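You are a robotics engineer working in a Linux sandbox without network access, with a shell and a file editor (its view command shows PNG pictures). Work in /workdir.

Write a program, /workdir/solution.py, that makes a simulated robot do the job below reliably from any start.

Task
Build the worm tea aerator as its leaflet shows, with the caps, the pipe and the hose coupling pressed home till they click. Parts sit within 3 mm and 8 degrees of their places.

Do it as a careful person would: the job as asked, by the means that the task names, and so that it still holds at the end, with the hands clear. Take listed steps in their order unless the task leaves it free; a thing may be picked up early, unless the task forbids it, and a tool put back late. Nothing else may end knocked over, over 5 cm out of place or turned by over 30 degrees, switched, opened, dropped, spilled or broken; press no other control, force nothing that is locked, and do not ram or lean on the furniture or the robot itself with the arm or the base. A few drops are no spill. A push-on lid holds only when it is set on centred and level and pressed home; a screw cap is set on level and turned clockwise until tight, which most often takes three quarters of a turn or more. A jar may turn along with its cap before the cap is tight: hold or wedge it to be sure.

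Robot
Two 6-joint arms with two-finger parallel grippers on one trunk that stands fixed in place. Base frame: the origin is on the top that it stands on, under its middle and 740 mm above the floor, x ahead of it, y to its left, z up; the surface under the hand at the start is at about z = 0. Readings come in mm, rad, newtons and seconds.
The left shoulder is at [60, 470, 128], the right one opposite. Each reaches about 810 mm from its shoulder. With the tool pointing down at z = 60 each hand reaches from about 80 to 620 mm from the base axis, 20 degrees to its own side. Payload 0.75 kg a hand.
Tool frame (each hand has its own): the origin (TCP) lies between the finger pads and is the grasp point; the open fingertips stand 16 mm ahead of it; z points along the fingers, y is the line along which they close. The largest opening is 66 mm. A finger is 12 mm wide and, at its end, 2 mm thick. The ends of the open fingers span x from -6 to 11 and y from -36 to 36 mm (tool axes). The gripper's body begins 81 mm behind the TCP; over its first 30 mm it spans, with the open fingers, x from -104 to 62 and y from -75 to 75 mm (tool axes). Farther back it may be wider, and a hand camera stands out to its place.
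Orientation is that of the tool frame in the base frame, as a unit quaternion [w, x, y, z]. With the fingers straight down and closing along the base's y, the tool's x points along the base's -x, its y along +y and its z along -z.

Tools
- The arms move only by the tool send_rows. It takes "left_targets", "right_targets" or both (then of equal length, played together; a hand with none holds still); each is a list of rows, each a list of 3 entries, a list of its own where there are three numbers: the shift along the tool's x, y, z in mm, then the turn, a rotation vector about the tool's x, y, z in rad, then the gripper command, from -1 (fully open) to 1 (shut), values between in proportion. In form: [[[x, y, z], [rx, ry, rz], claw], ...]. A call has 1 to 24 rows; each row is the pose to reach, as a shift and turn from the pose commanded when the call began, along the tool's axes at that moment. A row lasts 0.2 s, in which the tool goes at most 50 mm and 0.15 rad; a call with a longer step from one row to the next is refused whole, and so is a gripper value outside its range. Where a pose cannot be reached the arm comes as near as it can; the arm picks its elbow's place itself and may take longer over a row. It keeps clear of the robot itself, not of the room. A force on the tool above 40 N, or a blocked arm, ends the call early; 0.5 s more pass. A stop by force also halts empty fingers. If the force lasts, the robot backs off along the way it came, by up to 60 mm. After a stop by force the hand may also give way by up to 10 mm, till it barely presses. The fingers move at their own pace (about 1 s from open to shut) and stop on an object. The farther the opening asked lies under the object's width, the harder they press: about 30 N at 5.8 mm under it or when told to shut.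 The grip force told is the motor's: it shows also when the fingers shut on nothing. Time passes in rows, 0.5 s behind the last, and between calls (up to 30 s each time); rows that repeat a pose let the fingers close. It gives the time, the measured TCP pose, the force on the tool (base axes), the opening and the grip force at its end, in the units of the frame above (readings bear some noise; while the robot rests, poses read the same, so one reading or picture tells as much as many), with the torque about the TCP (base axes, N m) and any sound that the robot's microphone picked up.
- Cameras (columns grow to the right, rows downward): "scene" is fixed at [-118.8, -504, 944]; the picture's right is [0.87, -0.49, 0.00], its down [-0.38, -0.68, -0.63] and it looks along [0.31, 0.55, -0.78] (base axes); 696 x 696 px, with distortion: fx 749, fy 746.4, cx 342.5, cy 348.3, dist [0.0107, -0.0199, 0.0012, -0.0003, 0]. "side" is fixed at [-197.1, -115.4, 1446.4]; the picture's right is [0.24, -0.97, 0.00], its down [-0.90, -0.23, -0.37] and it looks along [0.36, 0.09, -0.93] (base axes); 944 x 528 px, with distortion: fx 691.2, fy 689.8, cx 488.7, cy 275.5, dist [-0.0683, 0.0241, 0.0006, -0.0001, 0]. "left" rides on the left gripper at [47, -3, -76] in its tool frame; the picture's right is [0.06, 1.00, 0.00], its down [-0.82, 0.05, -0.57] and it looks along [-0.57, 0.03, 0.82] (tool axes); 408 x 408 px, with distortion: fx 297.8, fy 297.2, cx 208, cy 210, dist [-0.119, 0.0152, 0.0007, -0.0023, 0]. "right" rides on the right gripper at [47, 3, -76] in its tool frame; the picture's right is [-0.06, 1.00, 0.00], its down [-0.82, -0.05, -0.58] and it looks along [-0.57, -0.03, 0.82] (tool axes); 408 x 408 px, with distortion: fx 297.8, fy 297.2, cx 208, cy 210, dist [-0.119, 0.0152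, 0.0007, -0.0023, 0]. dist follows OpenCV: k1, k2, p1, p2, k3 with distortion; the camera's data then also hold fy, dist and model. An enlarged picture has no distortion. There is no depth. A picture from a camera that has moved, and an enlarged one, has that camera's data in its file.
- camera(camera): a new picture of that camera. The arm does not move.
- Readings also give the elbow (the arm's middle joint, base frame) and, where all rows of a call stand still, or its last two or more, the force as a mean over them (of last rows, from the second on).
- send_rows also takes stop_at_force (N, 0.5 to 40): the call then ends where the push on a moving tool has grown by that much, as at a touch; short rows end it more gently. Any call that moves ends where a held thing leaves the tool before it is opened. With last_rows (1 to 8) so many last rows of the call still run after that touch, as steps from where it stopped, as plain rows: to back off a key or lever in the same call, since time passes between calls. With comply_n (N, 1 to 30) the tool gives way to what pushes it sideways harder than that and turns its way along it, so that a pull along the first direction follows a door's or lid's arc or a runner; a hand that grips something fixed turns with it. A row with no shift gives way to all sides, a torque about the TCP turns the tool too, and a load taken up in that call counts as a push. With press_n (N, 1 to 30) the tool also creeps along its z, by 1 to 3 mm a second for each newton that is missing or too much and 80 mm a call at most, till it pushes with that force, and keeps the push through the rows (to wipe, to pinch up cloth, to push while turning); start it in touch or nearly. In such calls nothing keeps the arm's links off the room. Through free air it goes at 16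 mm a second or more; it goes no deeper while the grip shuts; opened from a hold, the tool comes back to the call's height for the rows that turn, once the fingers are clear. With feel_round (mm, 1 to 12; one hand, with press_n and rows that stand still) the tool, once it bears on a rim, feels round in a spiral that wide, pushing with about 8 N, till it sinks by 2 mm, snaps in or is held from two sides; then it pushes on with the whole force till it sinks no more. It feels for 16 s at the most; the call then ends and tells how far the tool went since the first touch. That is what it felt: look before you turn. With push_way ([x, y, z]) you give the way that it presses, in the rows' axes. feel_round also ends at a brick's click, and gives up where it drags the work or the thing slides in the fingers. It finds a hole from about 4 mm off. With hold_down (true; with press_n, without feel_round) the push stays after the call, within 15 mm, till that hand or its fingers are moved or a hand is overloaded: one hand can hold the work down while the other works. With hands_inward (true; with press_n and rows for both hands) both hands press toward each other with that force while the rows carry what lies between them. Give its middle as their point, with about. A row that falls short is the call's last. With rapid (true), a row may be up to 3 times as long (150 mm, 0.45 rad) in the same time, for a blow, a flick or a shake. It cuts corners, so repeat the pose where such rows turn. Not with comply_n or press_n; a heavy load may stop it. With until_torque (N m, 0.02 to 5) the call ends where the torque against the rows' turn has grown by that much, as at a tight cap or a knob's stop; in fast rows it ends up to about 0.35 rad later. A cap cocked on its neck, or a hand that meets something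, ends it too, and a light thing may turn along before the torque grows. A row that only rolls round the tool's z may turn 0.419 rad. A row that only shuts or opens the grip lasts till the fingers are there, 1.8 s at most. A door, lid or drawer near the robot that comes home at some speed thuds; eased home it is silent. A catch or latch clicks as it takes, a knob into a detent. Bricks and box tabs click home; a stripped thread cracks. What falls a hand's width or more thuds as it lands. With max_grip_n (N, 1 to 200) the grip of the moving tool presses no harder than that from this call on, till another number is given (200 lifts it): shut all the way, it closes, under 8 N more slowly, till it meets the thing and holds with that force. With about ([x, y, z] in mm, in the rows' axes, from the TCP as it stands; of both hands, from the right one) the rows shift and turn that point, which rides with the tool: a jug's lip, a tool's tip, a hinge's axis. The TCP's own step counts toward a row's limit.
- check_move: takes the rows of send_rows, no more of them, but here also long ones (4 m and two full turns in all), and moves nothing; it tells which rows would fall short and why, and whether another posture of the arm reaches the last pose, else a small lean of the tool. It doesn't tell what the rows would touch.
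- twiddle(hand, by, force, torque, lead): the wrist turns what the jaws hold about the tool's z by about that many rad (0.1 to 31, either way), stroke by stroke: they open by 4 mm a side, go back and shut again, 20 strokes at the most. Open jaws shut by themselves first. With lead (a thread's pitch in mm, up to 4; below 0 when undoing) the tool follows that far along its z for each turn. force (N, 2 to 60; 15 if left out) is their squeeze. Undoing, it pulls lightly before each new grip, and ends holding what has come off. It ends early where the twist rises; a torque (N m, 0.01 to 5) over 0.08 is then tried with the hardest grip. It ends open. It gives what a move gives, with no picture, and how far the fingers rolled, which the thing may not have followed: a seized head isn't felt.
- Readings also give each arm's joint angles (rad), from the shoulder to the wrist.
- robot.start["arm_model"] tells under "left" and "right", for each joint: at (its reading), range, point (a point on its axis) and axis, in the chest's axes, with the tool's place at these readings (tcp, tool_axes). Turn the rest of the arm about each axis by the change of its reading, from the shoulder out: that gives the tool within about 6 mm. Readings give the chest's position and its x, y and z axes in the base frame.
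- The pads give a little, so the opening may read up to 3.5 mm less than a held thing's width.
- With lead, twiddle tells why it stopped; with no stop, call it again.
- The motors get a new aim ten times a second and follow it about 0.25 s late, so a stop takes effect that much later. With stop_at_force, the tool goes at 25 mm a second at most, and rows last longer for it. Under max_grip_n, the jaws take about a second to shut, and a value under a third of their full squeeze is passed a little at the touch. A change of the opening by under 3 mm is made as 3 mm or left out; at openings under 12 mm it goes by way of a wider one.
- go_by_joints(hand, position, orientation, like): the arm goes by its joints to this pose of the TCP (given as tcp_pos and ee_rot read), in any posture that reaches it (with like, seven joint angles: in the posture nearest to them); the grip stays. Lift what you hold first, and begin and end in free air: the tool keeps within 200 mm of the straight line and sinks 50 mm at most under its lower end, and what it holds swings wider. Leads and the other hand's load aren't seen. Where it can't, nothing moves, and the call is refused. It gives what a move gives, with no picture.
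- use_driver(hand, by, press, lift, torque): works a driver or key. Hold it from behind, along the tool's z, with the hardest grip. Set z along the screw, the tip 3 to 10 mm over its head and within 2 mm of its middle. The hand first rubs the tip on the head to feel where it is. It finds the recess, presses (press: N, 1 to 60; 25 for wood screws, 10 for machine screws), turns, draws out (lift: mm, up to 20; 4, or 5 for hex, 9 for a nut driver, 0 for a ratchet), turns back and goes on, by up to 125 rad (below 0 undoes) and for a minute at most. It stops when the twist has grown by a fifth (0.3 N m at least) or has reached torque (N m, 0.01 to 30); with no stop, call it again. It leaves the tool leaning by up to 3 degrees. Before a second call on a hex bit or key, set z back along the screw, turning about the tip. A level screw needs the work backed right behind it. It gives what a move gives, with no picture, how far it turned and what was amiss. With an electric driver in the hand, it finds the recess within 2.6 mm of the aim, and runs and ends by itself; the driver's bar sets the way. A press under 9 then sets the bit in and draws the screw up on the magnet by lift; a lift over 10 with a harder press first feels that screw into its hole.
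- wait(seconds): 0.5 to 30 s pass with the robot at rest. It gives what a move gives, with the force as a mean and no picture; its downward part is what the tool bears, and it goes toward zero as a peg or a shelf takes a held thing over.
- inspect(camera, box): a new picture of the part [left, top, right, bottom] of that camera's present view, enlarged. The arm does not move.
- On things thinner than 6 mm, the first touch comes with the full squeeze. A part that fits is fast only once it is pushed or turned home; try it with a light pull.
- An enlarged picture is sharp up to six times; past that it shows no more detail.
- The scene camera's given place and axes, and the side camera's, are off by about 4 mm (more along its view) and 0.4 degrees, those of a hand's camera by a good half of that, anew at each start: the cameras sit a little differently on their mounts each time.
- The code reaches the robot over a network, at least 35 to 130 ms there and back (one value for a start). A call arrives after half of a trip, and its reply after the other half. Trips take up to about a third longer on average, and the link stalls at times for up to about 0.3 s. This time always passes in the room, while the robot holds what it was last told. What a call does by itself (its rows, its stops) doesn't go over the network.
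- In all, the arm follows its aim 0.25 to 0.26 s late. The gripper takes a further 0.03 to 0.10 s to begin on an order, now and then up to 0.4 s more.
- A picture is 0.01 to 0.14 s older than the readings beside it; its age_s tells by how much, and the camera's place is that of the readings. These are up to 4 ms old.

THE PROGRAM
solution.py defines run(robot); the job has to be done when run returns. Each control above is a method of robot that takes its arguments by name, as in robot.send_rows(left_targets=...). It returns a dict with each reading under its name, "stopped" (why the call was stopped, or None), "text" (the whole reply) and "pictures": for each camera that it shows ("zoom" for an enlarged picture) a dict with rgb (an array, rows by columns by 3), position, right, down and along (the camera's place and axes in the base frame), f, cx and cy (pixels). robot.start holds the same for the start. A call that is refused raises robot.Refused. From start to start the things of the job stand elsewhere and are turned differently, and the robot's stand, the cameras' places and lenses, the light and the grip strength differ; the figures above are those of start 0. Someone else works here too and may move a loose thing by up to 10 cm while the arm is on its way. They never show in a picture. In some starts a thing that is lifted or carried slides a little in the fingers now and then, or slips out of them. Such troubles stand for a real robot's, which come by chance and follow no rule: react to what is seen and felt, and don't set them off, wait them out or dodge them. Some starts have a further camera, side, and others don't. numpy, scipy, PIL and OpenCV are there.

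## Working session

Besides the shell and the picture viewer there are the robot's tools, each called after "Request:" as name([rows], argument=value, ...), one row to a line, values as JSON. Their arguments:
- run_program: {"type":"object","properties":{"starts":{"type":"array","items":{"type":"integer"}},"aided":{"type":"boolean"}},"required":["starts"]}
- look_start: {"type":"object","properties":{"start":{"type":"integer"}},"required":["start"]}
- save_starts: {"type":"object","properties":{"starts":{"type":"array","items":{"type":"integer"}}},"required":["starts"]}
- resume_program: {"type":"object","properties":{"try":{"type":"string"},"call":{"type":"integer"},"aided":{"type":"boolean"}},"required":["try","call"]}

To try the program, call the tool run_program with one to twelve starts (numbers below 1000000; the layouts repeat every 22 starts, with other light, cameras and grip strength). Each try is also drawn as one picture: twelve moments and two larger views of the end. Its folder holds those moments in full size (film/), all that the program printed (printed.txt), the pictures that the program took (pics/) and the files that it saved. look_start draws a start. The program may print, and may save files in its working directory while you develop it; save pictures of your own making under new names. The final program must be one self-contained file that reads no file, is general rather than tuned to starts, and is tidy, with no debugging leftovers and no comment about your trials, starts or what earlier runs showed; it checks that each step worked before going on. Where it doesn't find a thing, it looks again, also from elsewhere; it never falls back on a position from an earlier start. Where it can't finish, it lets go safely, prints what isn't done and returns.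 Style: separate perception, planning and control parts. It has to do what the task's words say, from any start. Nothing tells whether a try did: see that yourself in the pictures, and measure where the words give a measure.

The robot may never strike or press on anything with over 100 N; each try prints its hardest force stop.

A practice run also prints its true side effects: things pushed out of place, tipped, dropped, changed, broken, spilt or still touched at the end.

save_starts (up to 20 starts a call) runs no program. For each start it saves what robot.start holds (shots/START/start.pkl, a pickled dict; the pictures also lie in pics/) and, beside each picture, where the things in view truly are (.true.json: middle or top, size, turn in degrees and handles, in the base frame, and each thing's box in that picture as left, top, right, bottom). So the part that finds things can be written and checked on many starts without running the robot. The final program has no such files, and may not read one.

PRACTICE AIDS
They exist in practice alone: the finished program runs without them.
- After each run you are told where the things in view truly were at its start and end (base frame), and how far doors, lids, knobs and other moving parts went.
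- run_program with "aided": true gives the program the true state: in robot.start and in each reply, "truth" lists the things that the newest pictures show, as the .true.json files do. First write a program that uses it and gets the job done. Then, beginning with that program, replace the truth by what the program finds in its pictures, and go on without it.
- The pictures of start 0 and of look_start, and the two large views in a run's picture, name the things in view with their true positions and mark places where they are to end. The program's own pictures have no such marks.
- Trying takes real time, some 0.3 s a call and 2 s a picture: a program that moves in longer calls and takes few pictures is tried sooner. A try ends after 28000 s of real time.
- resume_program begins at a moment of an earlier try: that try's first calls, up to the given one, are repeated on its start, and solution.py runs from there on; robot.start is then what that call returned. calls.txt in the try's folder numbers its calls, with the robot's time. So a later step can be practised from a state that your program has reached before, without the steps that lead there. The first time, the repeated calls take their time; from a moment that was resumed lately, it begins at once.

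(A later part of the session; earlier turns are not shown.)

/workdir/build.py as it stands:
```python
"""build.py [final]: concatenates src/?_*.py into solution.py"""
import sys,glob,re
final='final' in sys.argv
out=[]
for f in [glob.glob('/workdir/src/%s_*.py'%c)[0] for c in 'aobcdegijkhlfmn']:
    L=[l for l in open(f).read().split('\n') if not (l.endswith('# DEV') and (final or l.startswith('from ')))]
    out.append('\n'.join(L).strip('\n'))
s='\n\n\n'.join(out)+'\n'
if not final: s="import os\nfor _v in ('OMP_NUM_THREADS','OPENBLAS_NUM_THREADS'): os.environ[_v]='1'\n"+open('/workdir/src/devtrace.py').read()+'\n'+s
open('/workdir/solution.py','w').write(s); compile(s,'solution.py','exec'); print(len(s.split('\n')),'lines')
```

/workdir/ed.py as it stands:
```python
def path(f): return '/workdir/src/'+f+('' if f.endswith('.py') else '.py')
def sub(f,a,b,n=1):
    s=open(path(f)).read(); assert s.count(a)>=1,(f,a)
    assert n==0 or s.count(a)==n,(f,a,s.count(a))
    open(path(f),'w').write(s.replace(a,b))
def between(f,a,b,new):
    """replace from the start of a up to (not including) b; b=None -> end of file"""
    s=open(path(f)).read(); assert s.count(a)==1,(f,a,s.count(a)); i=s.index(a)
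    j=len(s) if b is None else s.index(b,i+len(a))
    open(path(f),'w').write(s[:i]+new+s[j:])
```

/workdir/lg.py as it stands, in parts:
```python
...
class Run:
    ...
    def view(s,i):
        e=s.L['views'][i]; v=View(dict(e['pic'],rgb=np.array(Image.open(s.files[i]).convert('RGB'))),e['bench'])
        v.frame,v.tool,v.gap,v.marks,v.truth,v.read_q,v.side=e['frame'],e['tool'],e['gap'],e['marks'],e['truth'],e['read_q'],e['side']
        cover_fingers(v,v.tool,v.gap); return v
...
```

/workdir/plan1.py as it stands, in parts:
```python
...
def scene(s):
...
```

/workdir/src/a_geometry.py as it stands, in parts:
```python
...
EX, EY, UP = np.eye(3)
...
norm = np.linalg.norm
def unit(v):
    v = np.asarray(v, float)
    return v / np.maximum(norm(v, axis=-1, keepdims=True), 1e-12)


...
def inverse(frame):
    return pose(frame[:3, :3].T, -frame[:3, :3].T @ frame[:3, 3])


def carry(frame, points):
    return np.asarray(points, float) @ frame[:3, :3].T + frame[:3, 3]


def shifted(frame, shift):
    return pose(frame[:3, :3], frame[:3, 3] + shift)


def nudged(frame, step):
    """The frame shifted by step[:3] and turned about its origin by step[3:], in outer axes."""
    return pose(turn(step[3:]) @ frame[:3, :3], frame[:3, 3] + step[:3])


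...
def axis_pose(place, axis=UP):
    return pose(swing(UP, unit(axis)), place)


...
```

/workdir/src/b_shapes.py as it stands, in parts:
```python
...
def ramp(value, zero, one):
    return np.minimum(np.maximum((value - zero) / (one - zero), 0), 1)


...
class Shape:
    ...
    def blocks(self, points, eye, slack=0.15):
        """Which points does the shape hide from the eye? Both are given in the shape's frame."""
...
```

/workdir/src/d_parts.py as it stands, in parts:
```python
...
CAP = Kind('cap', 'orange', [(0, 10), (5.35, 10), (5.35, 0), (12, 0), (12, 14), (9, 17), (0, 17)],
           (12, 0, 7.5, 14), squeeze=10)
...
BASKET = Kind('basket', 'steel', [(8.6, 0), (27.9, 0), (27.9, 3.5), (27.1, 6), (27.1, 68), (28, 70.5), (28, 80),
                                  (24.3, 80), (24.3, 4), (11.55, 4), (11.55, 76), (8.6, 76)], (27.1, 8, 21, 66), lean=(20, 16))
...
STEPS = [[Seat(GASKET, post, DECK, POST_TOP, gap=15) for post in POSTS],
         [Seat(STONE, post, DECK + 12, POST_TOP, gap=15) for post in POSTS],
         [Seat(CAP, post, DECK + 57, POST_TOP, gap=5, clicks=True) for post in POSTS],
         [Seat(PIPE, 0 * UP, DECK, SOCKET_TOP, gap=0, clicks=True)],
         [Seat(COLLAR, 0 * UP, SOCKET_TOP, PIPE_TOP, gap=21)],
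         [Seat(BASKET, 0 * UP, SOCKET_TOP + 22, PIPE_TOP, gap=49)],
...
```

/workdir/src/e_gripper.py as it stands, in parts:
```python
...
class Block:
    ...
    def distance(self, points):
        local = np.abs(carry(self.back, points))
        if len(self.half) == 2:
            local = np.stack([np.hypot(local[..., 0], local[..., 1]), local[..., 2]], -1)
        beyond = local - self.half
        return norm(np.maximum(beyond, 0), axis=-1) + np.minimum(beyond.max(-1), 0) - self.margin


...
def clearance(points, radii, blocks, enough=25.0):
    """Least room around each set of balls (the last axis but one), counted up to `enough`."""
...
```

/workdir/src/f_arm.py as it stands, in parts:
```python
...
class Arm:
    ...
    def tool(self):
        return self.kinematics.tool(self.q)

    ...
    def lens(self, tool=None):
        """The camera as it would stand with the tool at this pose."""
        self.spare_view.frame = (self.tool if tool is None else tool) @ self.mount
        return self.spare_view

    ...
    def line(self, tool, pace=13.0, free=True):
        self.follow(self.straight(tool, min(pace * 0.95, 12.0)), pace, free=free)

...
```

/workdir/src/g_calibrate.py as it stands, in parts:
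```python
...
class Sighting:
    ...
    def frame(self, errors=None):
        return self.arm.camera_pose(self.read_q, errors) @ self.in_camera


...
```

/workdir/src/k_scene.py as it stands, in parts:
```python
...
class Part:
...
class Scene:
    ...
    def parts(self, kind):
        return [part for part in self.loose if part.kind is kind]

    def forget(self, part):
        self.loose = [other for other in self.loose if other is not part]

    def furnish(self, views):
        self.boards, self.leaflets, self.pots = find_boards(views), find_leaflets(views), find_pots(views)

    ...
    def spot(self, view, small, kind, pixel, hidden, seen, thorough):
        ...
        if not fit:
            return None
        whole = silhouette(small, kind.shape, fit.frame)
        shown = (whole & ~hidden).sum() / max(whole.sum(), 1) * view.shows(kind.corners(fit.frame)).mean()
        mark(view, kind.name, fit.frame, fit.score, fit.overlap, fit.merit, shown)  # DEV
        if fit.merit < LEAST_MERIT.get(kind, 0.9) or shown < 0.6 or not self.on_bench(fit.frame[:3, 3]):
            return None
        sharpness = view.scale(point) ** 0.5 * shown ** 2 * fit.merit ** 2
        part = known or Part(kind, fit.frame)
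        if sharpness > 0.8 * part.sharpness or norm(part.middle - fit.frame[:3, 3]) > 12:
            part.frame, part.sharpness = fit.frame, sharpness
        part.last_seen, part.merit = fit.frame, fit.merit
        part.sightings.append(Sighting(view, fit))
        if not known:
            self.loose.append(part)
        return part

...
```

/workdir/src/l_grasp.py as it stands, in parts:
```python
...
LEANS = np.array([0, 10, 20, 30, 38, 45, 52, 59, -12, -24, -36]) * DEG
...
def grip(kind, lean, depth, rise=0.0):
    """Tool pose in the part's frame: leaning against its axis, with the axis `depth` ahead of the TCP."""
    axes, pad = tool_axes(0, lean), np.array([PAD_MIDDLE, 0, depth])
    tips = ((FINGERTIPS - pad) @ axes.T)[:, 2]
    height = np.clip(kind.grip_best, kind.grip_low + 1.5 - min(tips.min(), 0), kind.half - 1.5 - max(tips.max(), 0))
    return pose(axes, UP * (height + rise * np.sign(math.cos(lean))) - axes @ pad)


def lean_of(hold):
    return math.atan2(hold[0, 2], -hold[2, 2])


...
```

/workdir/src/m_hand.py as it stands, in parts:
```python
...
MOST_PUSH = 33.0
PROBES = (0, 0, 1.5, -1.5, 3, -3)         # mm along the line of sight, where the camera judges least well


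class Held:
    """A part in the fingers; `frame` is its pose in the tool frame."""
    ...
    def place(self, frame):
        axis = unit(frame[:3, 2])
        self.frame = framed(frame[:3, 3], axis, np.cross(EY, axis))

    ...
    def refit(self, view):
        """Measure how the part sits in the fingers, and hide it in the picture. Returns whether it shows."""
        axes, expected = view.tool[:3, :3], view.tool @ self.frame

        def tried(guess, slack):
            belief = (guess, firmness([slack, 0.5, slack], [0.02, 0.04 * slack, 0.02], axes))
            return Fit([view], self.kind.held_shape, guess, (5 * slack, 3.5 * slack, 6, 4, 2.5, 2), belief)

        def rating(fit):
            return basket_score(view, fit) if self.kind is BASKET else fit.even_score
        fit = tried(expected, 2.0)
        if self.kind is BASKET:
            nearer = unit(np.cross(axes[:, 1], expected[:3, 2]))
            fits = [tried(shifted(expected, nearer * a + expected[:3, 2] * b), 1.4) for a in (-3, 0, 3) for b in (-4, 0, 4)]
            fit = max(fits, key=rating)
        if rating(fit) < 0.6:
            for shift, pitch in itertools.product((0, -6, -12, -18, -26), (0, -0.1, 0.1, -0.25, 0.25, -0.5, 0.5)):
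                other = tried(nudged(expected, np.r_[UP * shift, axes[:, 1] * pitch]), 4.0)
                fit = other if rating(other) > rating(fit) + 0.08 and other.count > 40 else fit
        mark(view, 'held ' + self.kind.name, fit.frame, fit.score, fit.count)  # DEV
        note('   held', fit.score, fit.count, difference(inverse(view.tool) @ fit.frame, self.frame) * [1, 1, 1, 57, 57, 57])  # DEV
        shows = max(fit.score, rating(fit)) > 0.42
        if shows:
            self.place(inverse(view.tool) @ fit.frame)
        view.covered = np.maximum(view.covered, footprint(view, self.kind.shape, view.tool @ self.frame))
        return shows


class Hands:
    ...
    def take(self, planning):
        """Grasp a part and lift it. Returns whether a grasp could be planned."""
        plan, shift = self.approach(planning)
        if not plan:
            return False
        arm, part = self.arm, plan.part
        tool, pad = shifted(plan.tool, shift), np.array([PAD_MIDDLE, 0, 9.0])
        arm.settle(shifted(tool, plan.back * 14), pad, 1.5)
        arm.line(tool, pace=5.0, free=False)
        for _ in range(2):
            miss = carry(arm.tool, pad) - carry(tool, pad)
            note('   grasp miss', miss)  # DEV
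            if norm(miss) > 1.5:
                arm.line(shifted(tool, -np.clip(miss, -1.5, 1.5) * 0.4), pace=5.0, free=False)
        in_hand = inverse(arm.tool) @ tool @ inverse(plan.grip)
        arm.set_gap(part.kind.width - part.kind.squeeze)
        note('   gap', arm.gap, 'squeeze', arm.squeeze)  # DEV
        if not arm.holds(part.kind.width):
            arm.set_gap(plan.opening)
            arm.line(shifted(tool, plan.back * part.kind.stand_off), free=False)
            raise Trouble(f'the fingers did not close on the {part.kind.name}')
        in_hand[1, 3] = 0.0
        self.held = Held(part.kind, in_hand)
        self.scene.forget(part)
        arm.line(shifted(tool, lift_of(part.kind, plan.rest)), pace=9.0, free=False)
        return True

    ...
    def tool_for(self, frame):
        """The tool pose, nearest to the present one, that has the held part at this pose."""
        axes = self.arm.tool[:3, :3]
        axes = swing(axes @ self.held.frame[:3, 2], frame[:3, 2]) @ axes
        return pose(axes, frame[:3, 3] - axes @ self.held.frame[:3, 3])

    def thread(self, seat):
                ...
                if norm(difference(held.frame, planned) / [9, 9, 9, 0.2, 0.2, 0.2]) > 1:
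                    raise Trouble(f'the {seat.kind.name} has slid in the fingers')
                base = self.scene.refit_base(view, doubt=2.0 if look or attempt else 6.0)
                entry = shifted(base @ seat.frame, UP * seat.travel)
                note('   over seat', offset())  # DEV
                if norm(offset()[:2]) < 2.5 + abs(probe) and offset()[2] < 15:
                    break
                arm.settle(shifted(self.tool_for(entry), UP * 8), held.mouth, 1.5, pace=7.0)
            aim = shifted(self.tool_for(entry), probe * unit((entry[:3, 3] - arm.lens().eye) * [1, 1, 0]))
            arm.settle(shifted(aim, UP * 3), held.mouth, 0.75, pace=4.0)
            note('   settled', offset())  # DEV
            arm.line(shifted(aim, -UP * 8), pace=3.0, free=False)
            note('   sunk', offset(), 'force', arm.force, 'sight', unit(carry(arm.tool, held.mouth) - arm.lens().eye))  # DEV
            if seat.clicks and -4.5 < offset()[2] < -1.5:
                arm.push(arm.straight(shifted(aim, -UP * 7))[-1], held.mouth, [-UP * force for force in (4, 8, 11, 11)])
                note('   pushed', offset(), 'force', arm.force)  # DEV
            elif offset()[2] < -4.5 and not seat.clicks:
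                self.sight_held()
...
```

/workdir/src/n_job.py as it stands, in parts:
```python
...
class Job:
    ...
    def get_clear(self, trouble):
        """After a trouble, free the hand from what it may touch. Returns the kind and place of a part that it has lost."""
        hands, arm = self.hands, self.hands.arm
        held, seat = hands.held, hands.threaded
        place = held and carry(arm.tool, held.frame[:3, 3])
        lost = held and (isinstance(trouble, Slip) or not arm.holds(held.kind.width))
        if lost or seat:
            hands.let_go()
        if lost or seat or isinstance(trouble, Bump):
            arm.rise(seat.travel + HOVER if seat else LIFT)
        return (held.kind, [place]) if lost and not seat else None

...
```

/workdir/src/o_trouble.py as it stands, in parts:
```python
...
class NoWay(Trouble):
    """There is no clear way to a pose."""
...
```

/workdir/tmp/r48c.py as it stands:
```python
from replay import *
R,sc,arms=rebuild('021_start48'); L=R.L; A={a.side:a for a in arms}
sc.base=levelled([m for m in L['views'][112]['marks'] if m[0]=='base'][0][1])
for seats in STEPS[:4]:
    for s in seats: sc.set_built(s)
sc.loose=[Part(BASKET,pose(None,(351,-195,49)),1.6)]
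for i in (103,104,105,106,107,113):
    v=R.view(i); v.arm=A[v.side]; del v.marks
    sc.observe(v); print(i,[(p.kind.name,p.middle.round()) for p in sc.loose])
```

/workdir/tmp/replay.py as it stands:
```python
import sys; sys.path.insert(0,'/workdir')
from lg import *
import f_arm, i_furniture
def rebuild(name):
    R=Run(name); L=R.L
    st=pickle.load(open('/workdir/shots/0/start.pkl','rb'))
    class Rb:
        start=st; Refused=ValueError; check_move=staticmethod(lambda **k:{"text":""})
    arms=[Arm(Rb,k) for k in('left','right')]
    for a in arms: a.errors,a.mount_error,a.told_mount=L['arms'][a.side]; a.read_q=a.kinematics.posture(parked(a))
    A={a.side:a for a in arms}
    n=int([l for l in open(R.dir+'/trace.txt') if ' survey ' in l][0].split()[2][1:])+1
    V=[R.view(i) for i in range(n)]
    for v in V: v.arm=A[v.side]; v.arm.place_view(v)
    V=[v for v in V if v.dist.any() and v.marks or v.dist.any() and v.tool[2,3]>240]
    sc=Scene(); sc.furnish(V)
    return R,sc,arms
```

View /workdir/tmp/m.png

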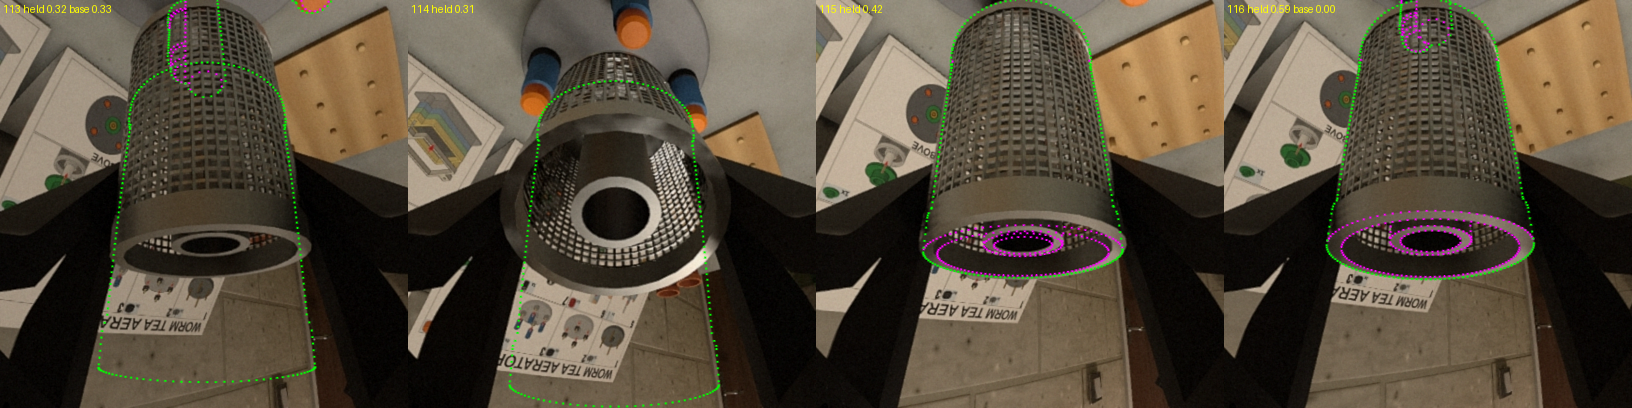

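```bash
cd /workdir && cat > tmp/e32.py <<'EOF'
from ed import *
# one part, one entry
sub('k_scene','''        part = known or Part(kind, fit.frame)
''','''        twin = next((part for part in self.parts(kind) if norm(part.middle - fit.frame[:3, 3]) < 1.2 * kind.radius), None)
        if twin in seen:
            return None
        part = twin or known or Part(kind, fit.frame)
''')
sub('k_scene','''        if not known:
            self.loose.append(part)
''','''        if part not in self.loose:
            self.loose.append(part)
''')
sub('k_scene','''    def furnish(self, views):''','''    def take_away(self, part):
        """Forget a part that is in the hand, and whatever else was believed to be in its place."""
        balls = carry(part.frame, part.kind.balls[None, :, :3])
        self.loose = [other for other in self.loose
                      if other is not part and clearance(balls, part.kind.balls[:, 3], other.blocks())[0] > -7]

    def furnish(self, views):''')
sub('m_hand','''        self.scene.forget(part)
        arm.line(shifted(tool, lift_of''','''        self.scene.take_away(part)
        arm.line(shifted(tool, lift_of''')
sub('n_job','''        if lost or seat or isinstance(trouble, Bump):
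''','''        hemmed_in = isinstance(trouble, NoWay) and arm.tool[2, 3] < 220
        if lost or seat or hemmed_in or isinstance(trouble, Bump):
''')
# threading
sub('m_hand','''PROBES = (0, 0, 1.5, -1.5, 3, -3)         # mm along the line of sight, where the camera judges least well
''','''# Aims in mm along the line of sight, where the camera judges least well. The near side comes first: the arm gives way
# outward at a touch, which draws a part on from there and jams it from beyond.
PROBES = (0, -1.5, -3, 0, 1.5, 3)
''')
sub('m_hand','''            aim = shifted(self.tool_for(entry), probe * unit((entry[:3, 3] - arm.lens().eye) * [1, 1, 0]))
''','''            sight = unit(entry[:3, 3] - arm.lens().eye) * [1, 1, 0]
            short = 0.0 if seat.clicks else 0.8 * ramp(norm(sight), 0.6, 0.85)
            aim = shifted(self.tool_for(entry), (probe - short) * unit(sight))
''')
sub('m_hand','''            for shift, pitch in itertools.product((0, -6, -12, -18, -26), (0, -0.1, 0.1, -0.25, 0.25, -0.5, 0.5)):
                other = tried(nudged(expected, np.r_[UP * shift, axes[:, 1] * pitch]), 4.0)
''','''            slides = np.arange(0, min(2 * self.kind.half + 1, 45), 4 if self.kind is BASKET else 6)
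            for slid, pitch in itertools.product(slides, (0, -0.1, 0.1, -0.25, 0.25, -0.5, 0.5)):
                other = tried(nudged(expected, np.r_[-UP * slid, axes[:, 1] * pitch]), 4.0)
''')
EOF
PYTHONPATH=. python3 tmp/e32.py && cd tmp && python3 r48c.py && cat > hb.py <<'EOF'
from replay import *
import m_hand,time
m_hand.note=lambda *a:None
from multiprocessing import Pool
def one(name):
    R=Run(name); L=R.L; out=[]; last=None
    for i,e in enumerate(L['views']):
        ms=[m for m in e['marks'] if m[0]=='held basket']
        if not ms: continue
        v=R.view(i); del v.marks
        logged=inverse(v.tool)@ms[0][1]
        if last is None:
            lean=min(LEANS,key=lambda l:abs(l-lean_of(inverse(logged)))); last=inverse(grip(BASKET,lean,9))
        h=Held(BASKET,last); t=time.process_time(); ok=h.refit(v)
        d=h.frame[:3,3]-logged[:3,3]
        if norm(d)>0.8 or not ok: out.append('%s v%d ok %s d %s %.1fs'%(name,i,ok,d,time.process_time()-t))
        last=logged
    return out,time.process_time()
names=[os.path.basename(os.path.dirname(f)) for f in sorted(glob.glob('/workdir/runs/02[01]_start*/log.pkl'))]
with Pool(6) as p:
    for o,t in p.map(one,names):
        for l in o: print(l)
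EOF
OMP_NUM_THREADS=1 python3 hb.py
```

```text
103 [('basket', array([ 351., -195.,   49.])), ('collar', array([ 333., -260.,   21.]))]
104 [('basket', array([ 351., -195.,   49.])), ('collar', array([ 333., -260.,   21.])), ('lid', array([ 153., -271.,   12.]))]
105 [('basket', array([ 351., -195.,   49.])), ('collar', array([ 333., -260.,   21.])), ('lid', array([ 153., -271.,   12.]))]
106 [('basket', array([ 351., -195.,   49.])), ('collar', array([ 333., -260.,   21.])), ('lid', array([ 153., -271.,   12.]))]
107 [('basket', array([ 351., -195.,   51.])), ('collar', array([ 332., -261.,   21.])), ('lid', array([ 153., -271.,   12.]))]
113 [('basket', array([ 351., -195.,   50.])), ('lid', array([ 153., -271.,   12.]))]
020_start4 v54 ok True d [-0.17 -0.02 -1.4 ] 0.3s
020_start58 v115 ok True d [0.06 0.31 1.85] 0.3s
021_start45 v124 ok True d [ 0.35  0.3  -1.16] 0.3s
021_start50 v113 ok True d [17.79  0.54 22.74] 3.4s
021_start50 v114 ok False d [5.   0.33 2.09] 2.8s
021_start50 v115 ok True d [ 1.39  0.09 -0.81] 2.6s
021_start56 v114 ok True d [-4.91  0.16  1.17] 0.4s
021_start59 v120 ok True d [-0.45 -0.4   3.02] 0.3s
```

```bash
cd /workdir && for s in 56 59; do awk '/take basket/{f=1} /take lid/{f=0} f' runs/021_start$s/trace.txt | grep -E "held|base|sunk|seen|follow|miss|near" | sed 's/  */ /g' | cut -c1-120; echo; done;  python3 lg.py 021_start56 114 115 021_start59 120 121
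```

```text
 775.3 c418 v113 follow 0.68 0.55 0.68 383 [ 1.19 -1.08 -0.39]
 775.3 c418 v113 near look [ 1.19 -1.08 0.64] 0.00 lean 30.00
 780.3 c420 v113 grasp miss [-0.02 0.89 1.19]
 780.3 c420 v113 grasp miss [-0.02 0.89 1.19]
 789.3 c424 v114 held 0.59 168 [-0.46 -0.51 0.37 -0.02 0.76 0.06]
 789.3 c424 v114 base 0.63 77 [-0.01 -0.43 -0.01 -0.05 -0. -0.05]
 792.0 c426 v115 held 0.59 168 [-0. -0.04 -0. -0.03 -0. 0.03]
 792.0 c426 v115 base 0.67 86 [-0.14 -0.01 0.17 -0.04 0.05 -0.08]
 799.0 c429 v115 sunk [-0.16 -0.15 -9.38] force [-0.3 0.9 -0.4] sight [ 0.47 0.59 -0.66]
 799.0 c430 v116 held 0.61 169 [-0.03 0.01 0.01 -0.02 0.01 0.01]
 799.0 c430 v116 seen [-0.17 -0.12 -9.37]
 813.6 c436 v117 base 0.55 521 [ 0.03 0.31 0.38 -0.17 -0.07 0.04]

 898.4 c472 v119 follow 0.70 0.72 0.70 394 [0.51 0.09 0.15]
 898.4 c472 v119 near look [0.51 0.09 0.39] 0.00 lean 30.00
 903.4 c474 v119 grasp miss [ 0.32 -0.48 1.91]
 905.0 c475 v119 grasp miss [-1.32 0.67 0.62]
 916.5 c480 v120 held 0.58 108 [ 0.93 0.57 -2.07 0.54 -0.69 -0.31]
 916.5 c480 v120 base 0.71 69 [-0. 0.07 -0.02 -0.05 -0. 0.01]
 918.9 c482 v121 held 0.57 103 [ 0.38 0.26 -0.25 0.29 -1.09 -0.16]
 918.9 c482 v121 base 0.71 86 [-0.78 -0.02 0.48 -0.02 0.23 -0.26]
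 928.0 c487 v121 sunk [ 0.2 -0.03 -7.9 ] force [0.7 2.8 0.8] sight [ 0.41 0.59 -0.7 ]
 928.0 c488 v122 held 0.59 104 [ 0.21 0.11 0.21 0.07 -0.55 -0.03]
 928.0 c488 v122 seen [ 0.32 0.26 -8.18]
 941.6 c494 v123 base 0.59 537 [ 0.82 0.56 0.66 -0.09 0.05 0.15]
```

View /workdir/tmp/m.png

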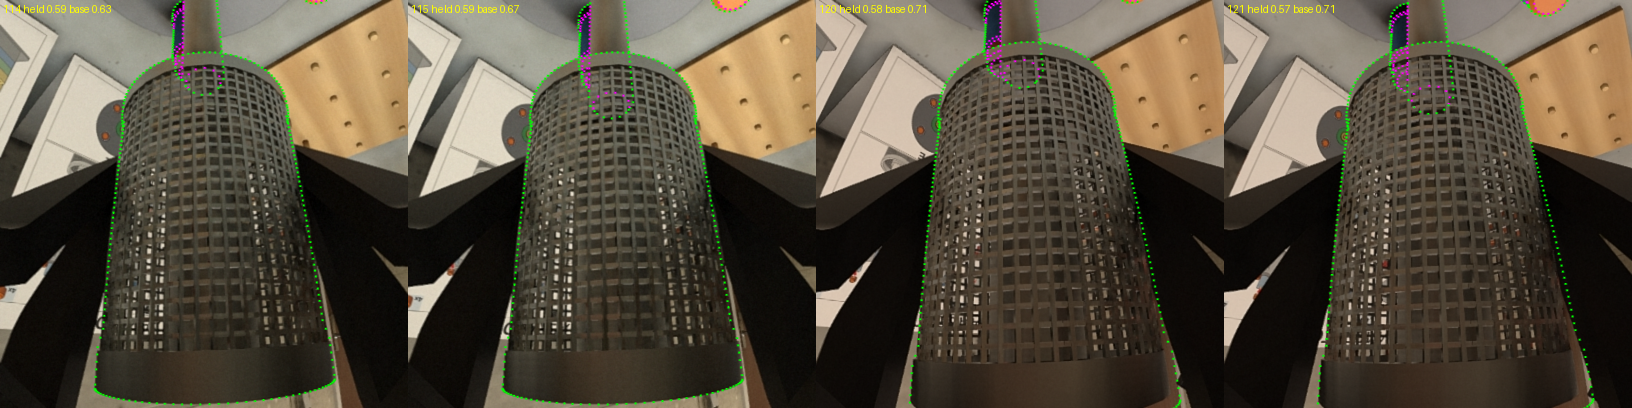

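```bash
cd /workdir && cat > tmp/e33.py <<'EOF'
from ed import *
between('k_scene','    def take_away(self, part):','    def furnish','''    def take_away(self, part):
        """Forget a part that is in the hand, and whatever else was believed to be in its place."""
        self.loose = [other for other in self.loose if min(block.distance(other.middle) for block in part.blocks()) > 0]

''')
EOF
PYTHONPATH=. python3 tmp/e33.py && cat > tmp/t34.py <<'EOF'
import sys; sys.path.insert(0,'/workdir/src')
from n_job import *
for st in STEPS:
    k=st[0].kind; sc=Scene(); p=Part(k,axis_pose((300,100,20),(0.3,0.2,1))); o=Part(k,axis_pose((300,100+2.2*k.size,20))); d=Part(CAP,axis_pose((302,101,21)))
    sc.loose=[p,o,d]; sc.take_away(p); print(k.name,[x is o for x in sc.loose])
EOF
python3 tmp/t34.py && python3 build.py final && python3 tmp/lint.py | head -8 && python3 build.py
```

```text
gasket [True]
stone [True]
cap [True]
pipe [True]
collar [True]
basket [True]
lid [True]
coupling [True]
2856 lines
dup top GASKET 666
unused top run 2845
unused method View rubber
unused method View mesh
unused local edges eye 742
unused local edges spacing 742
long []
>120: 39
2969 lines
```

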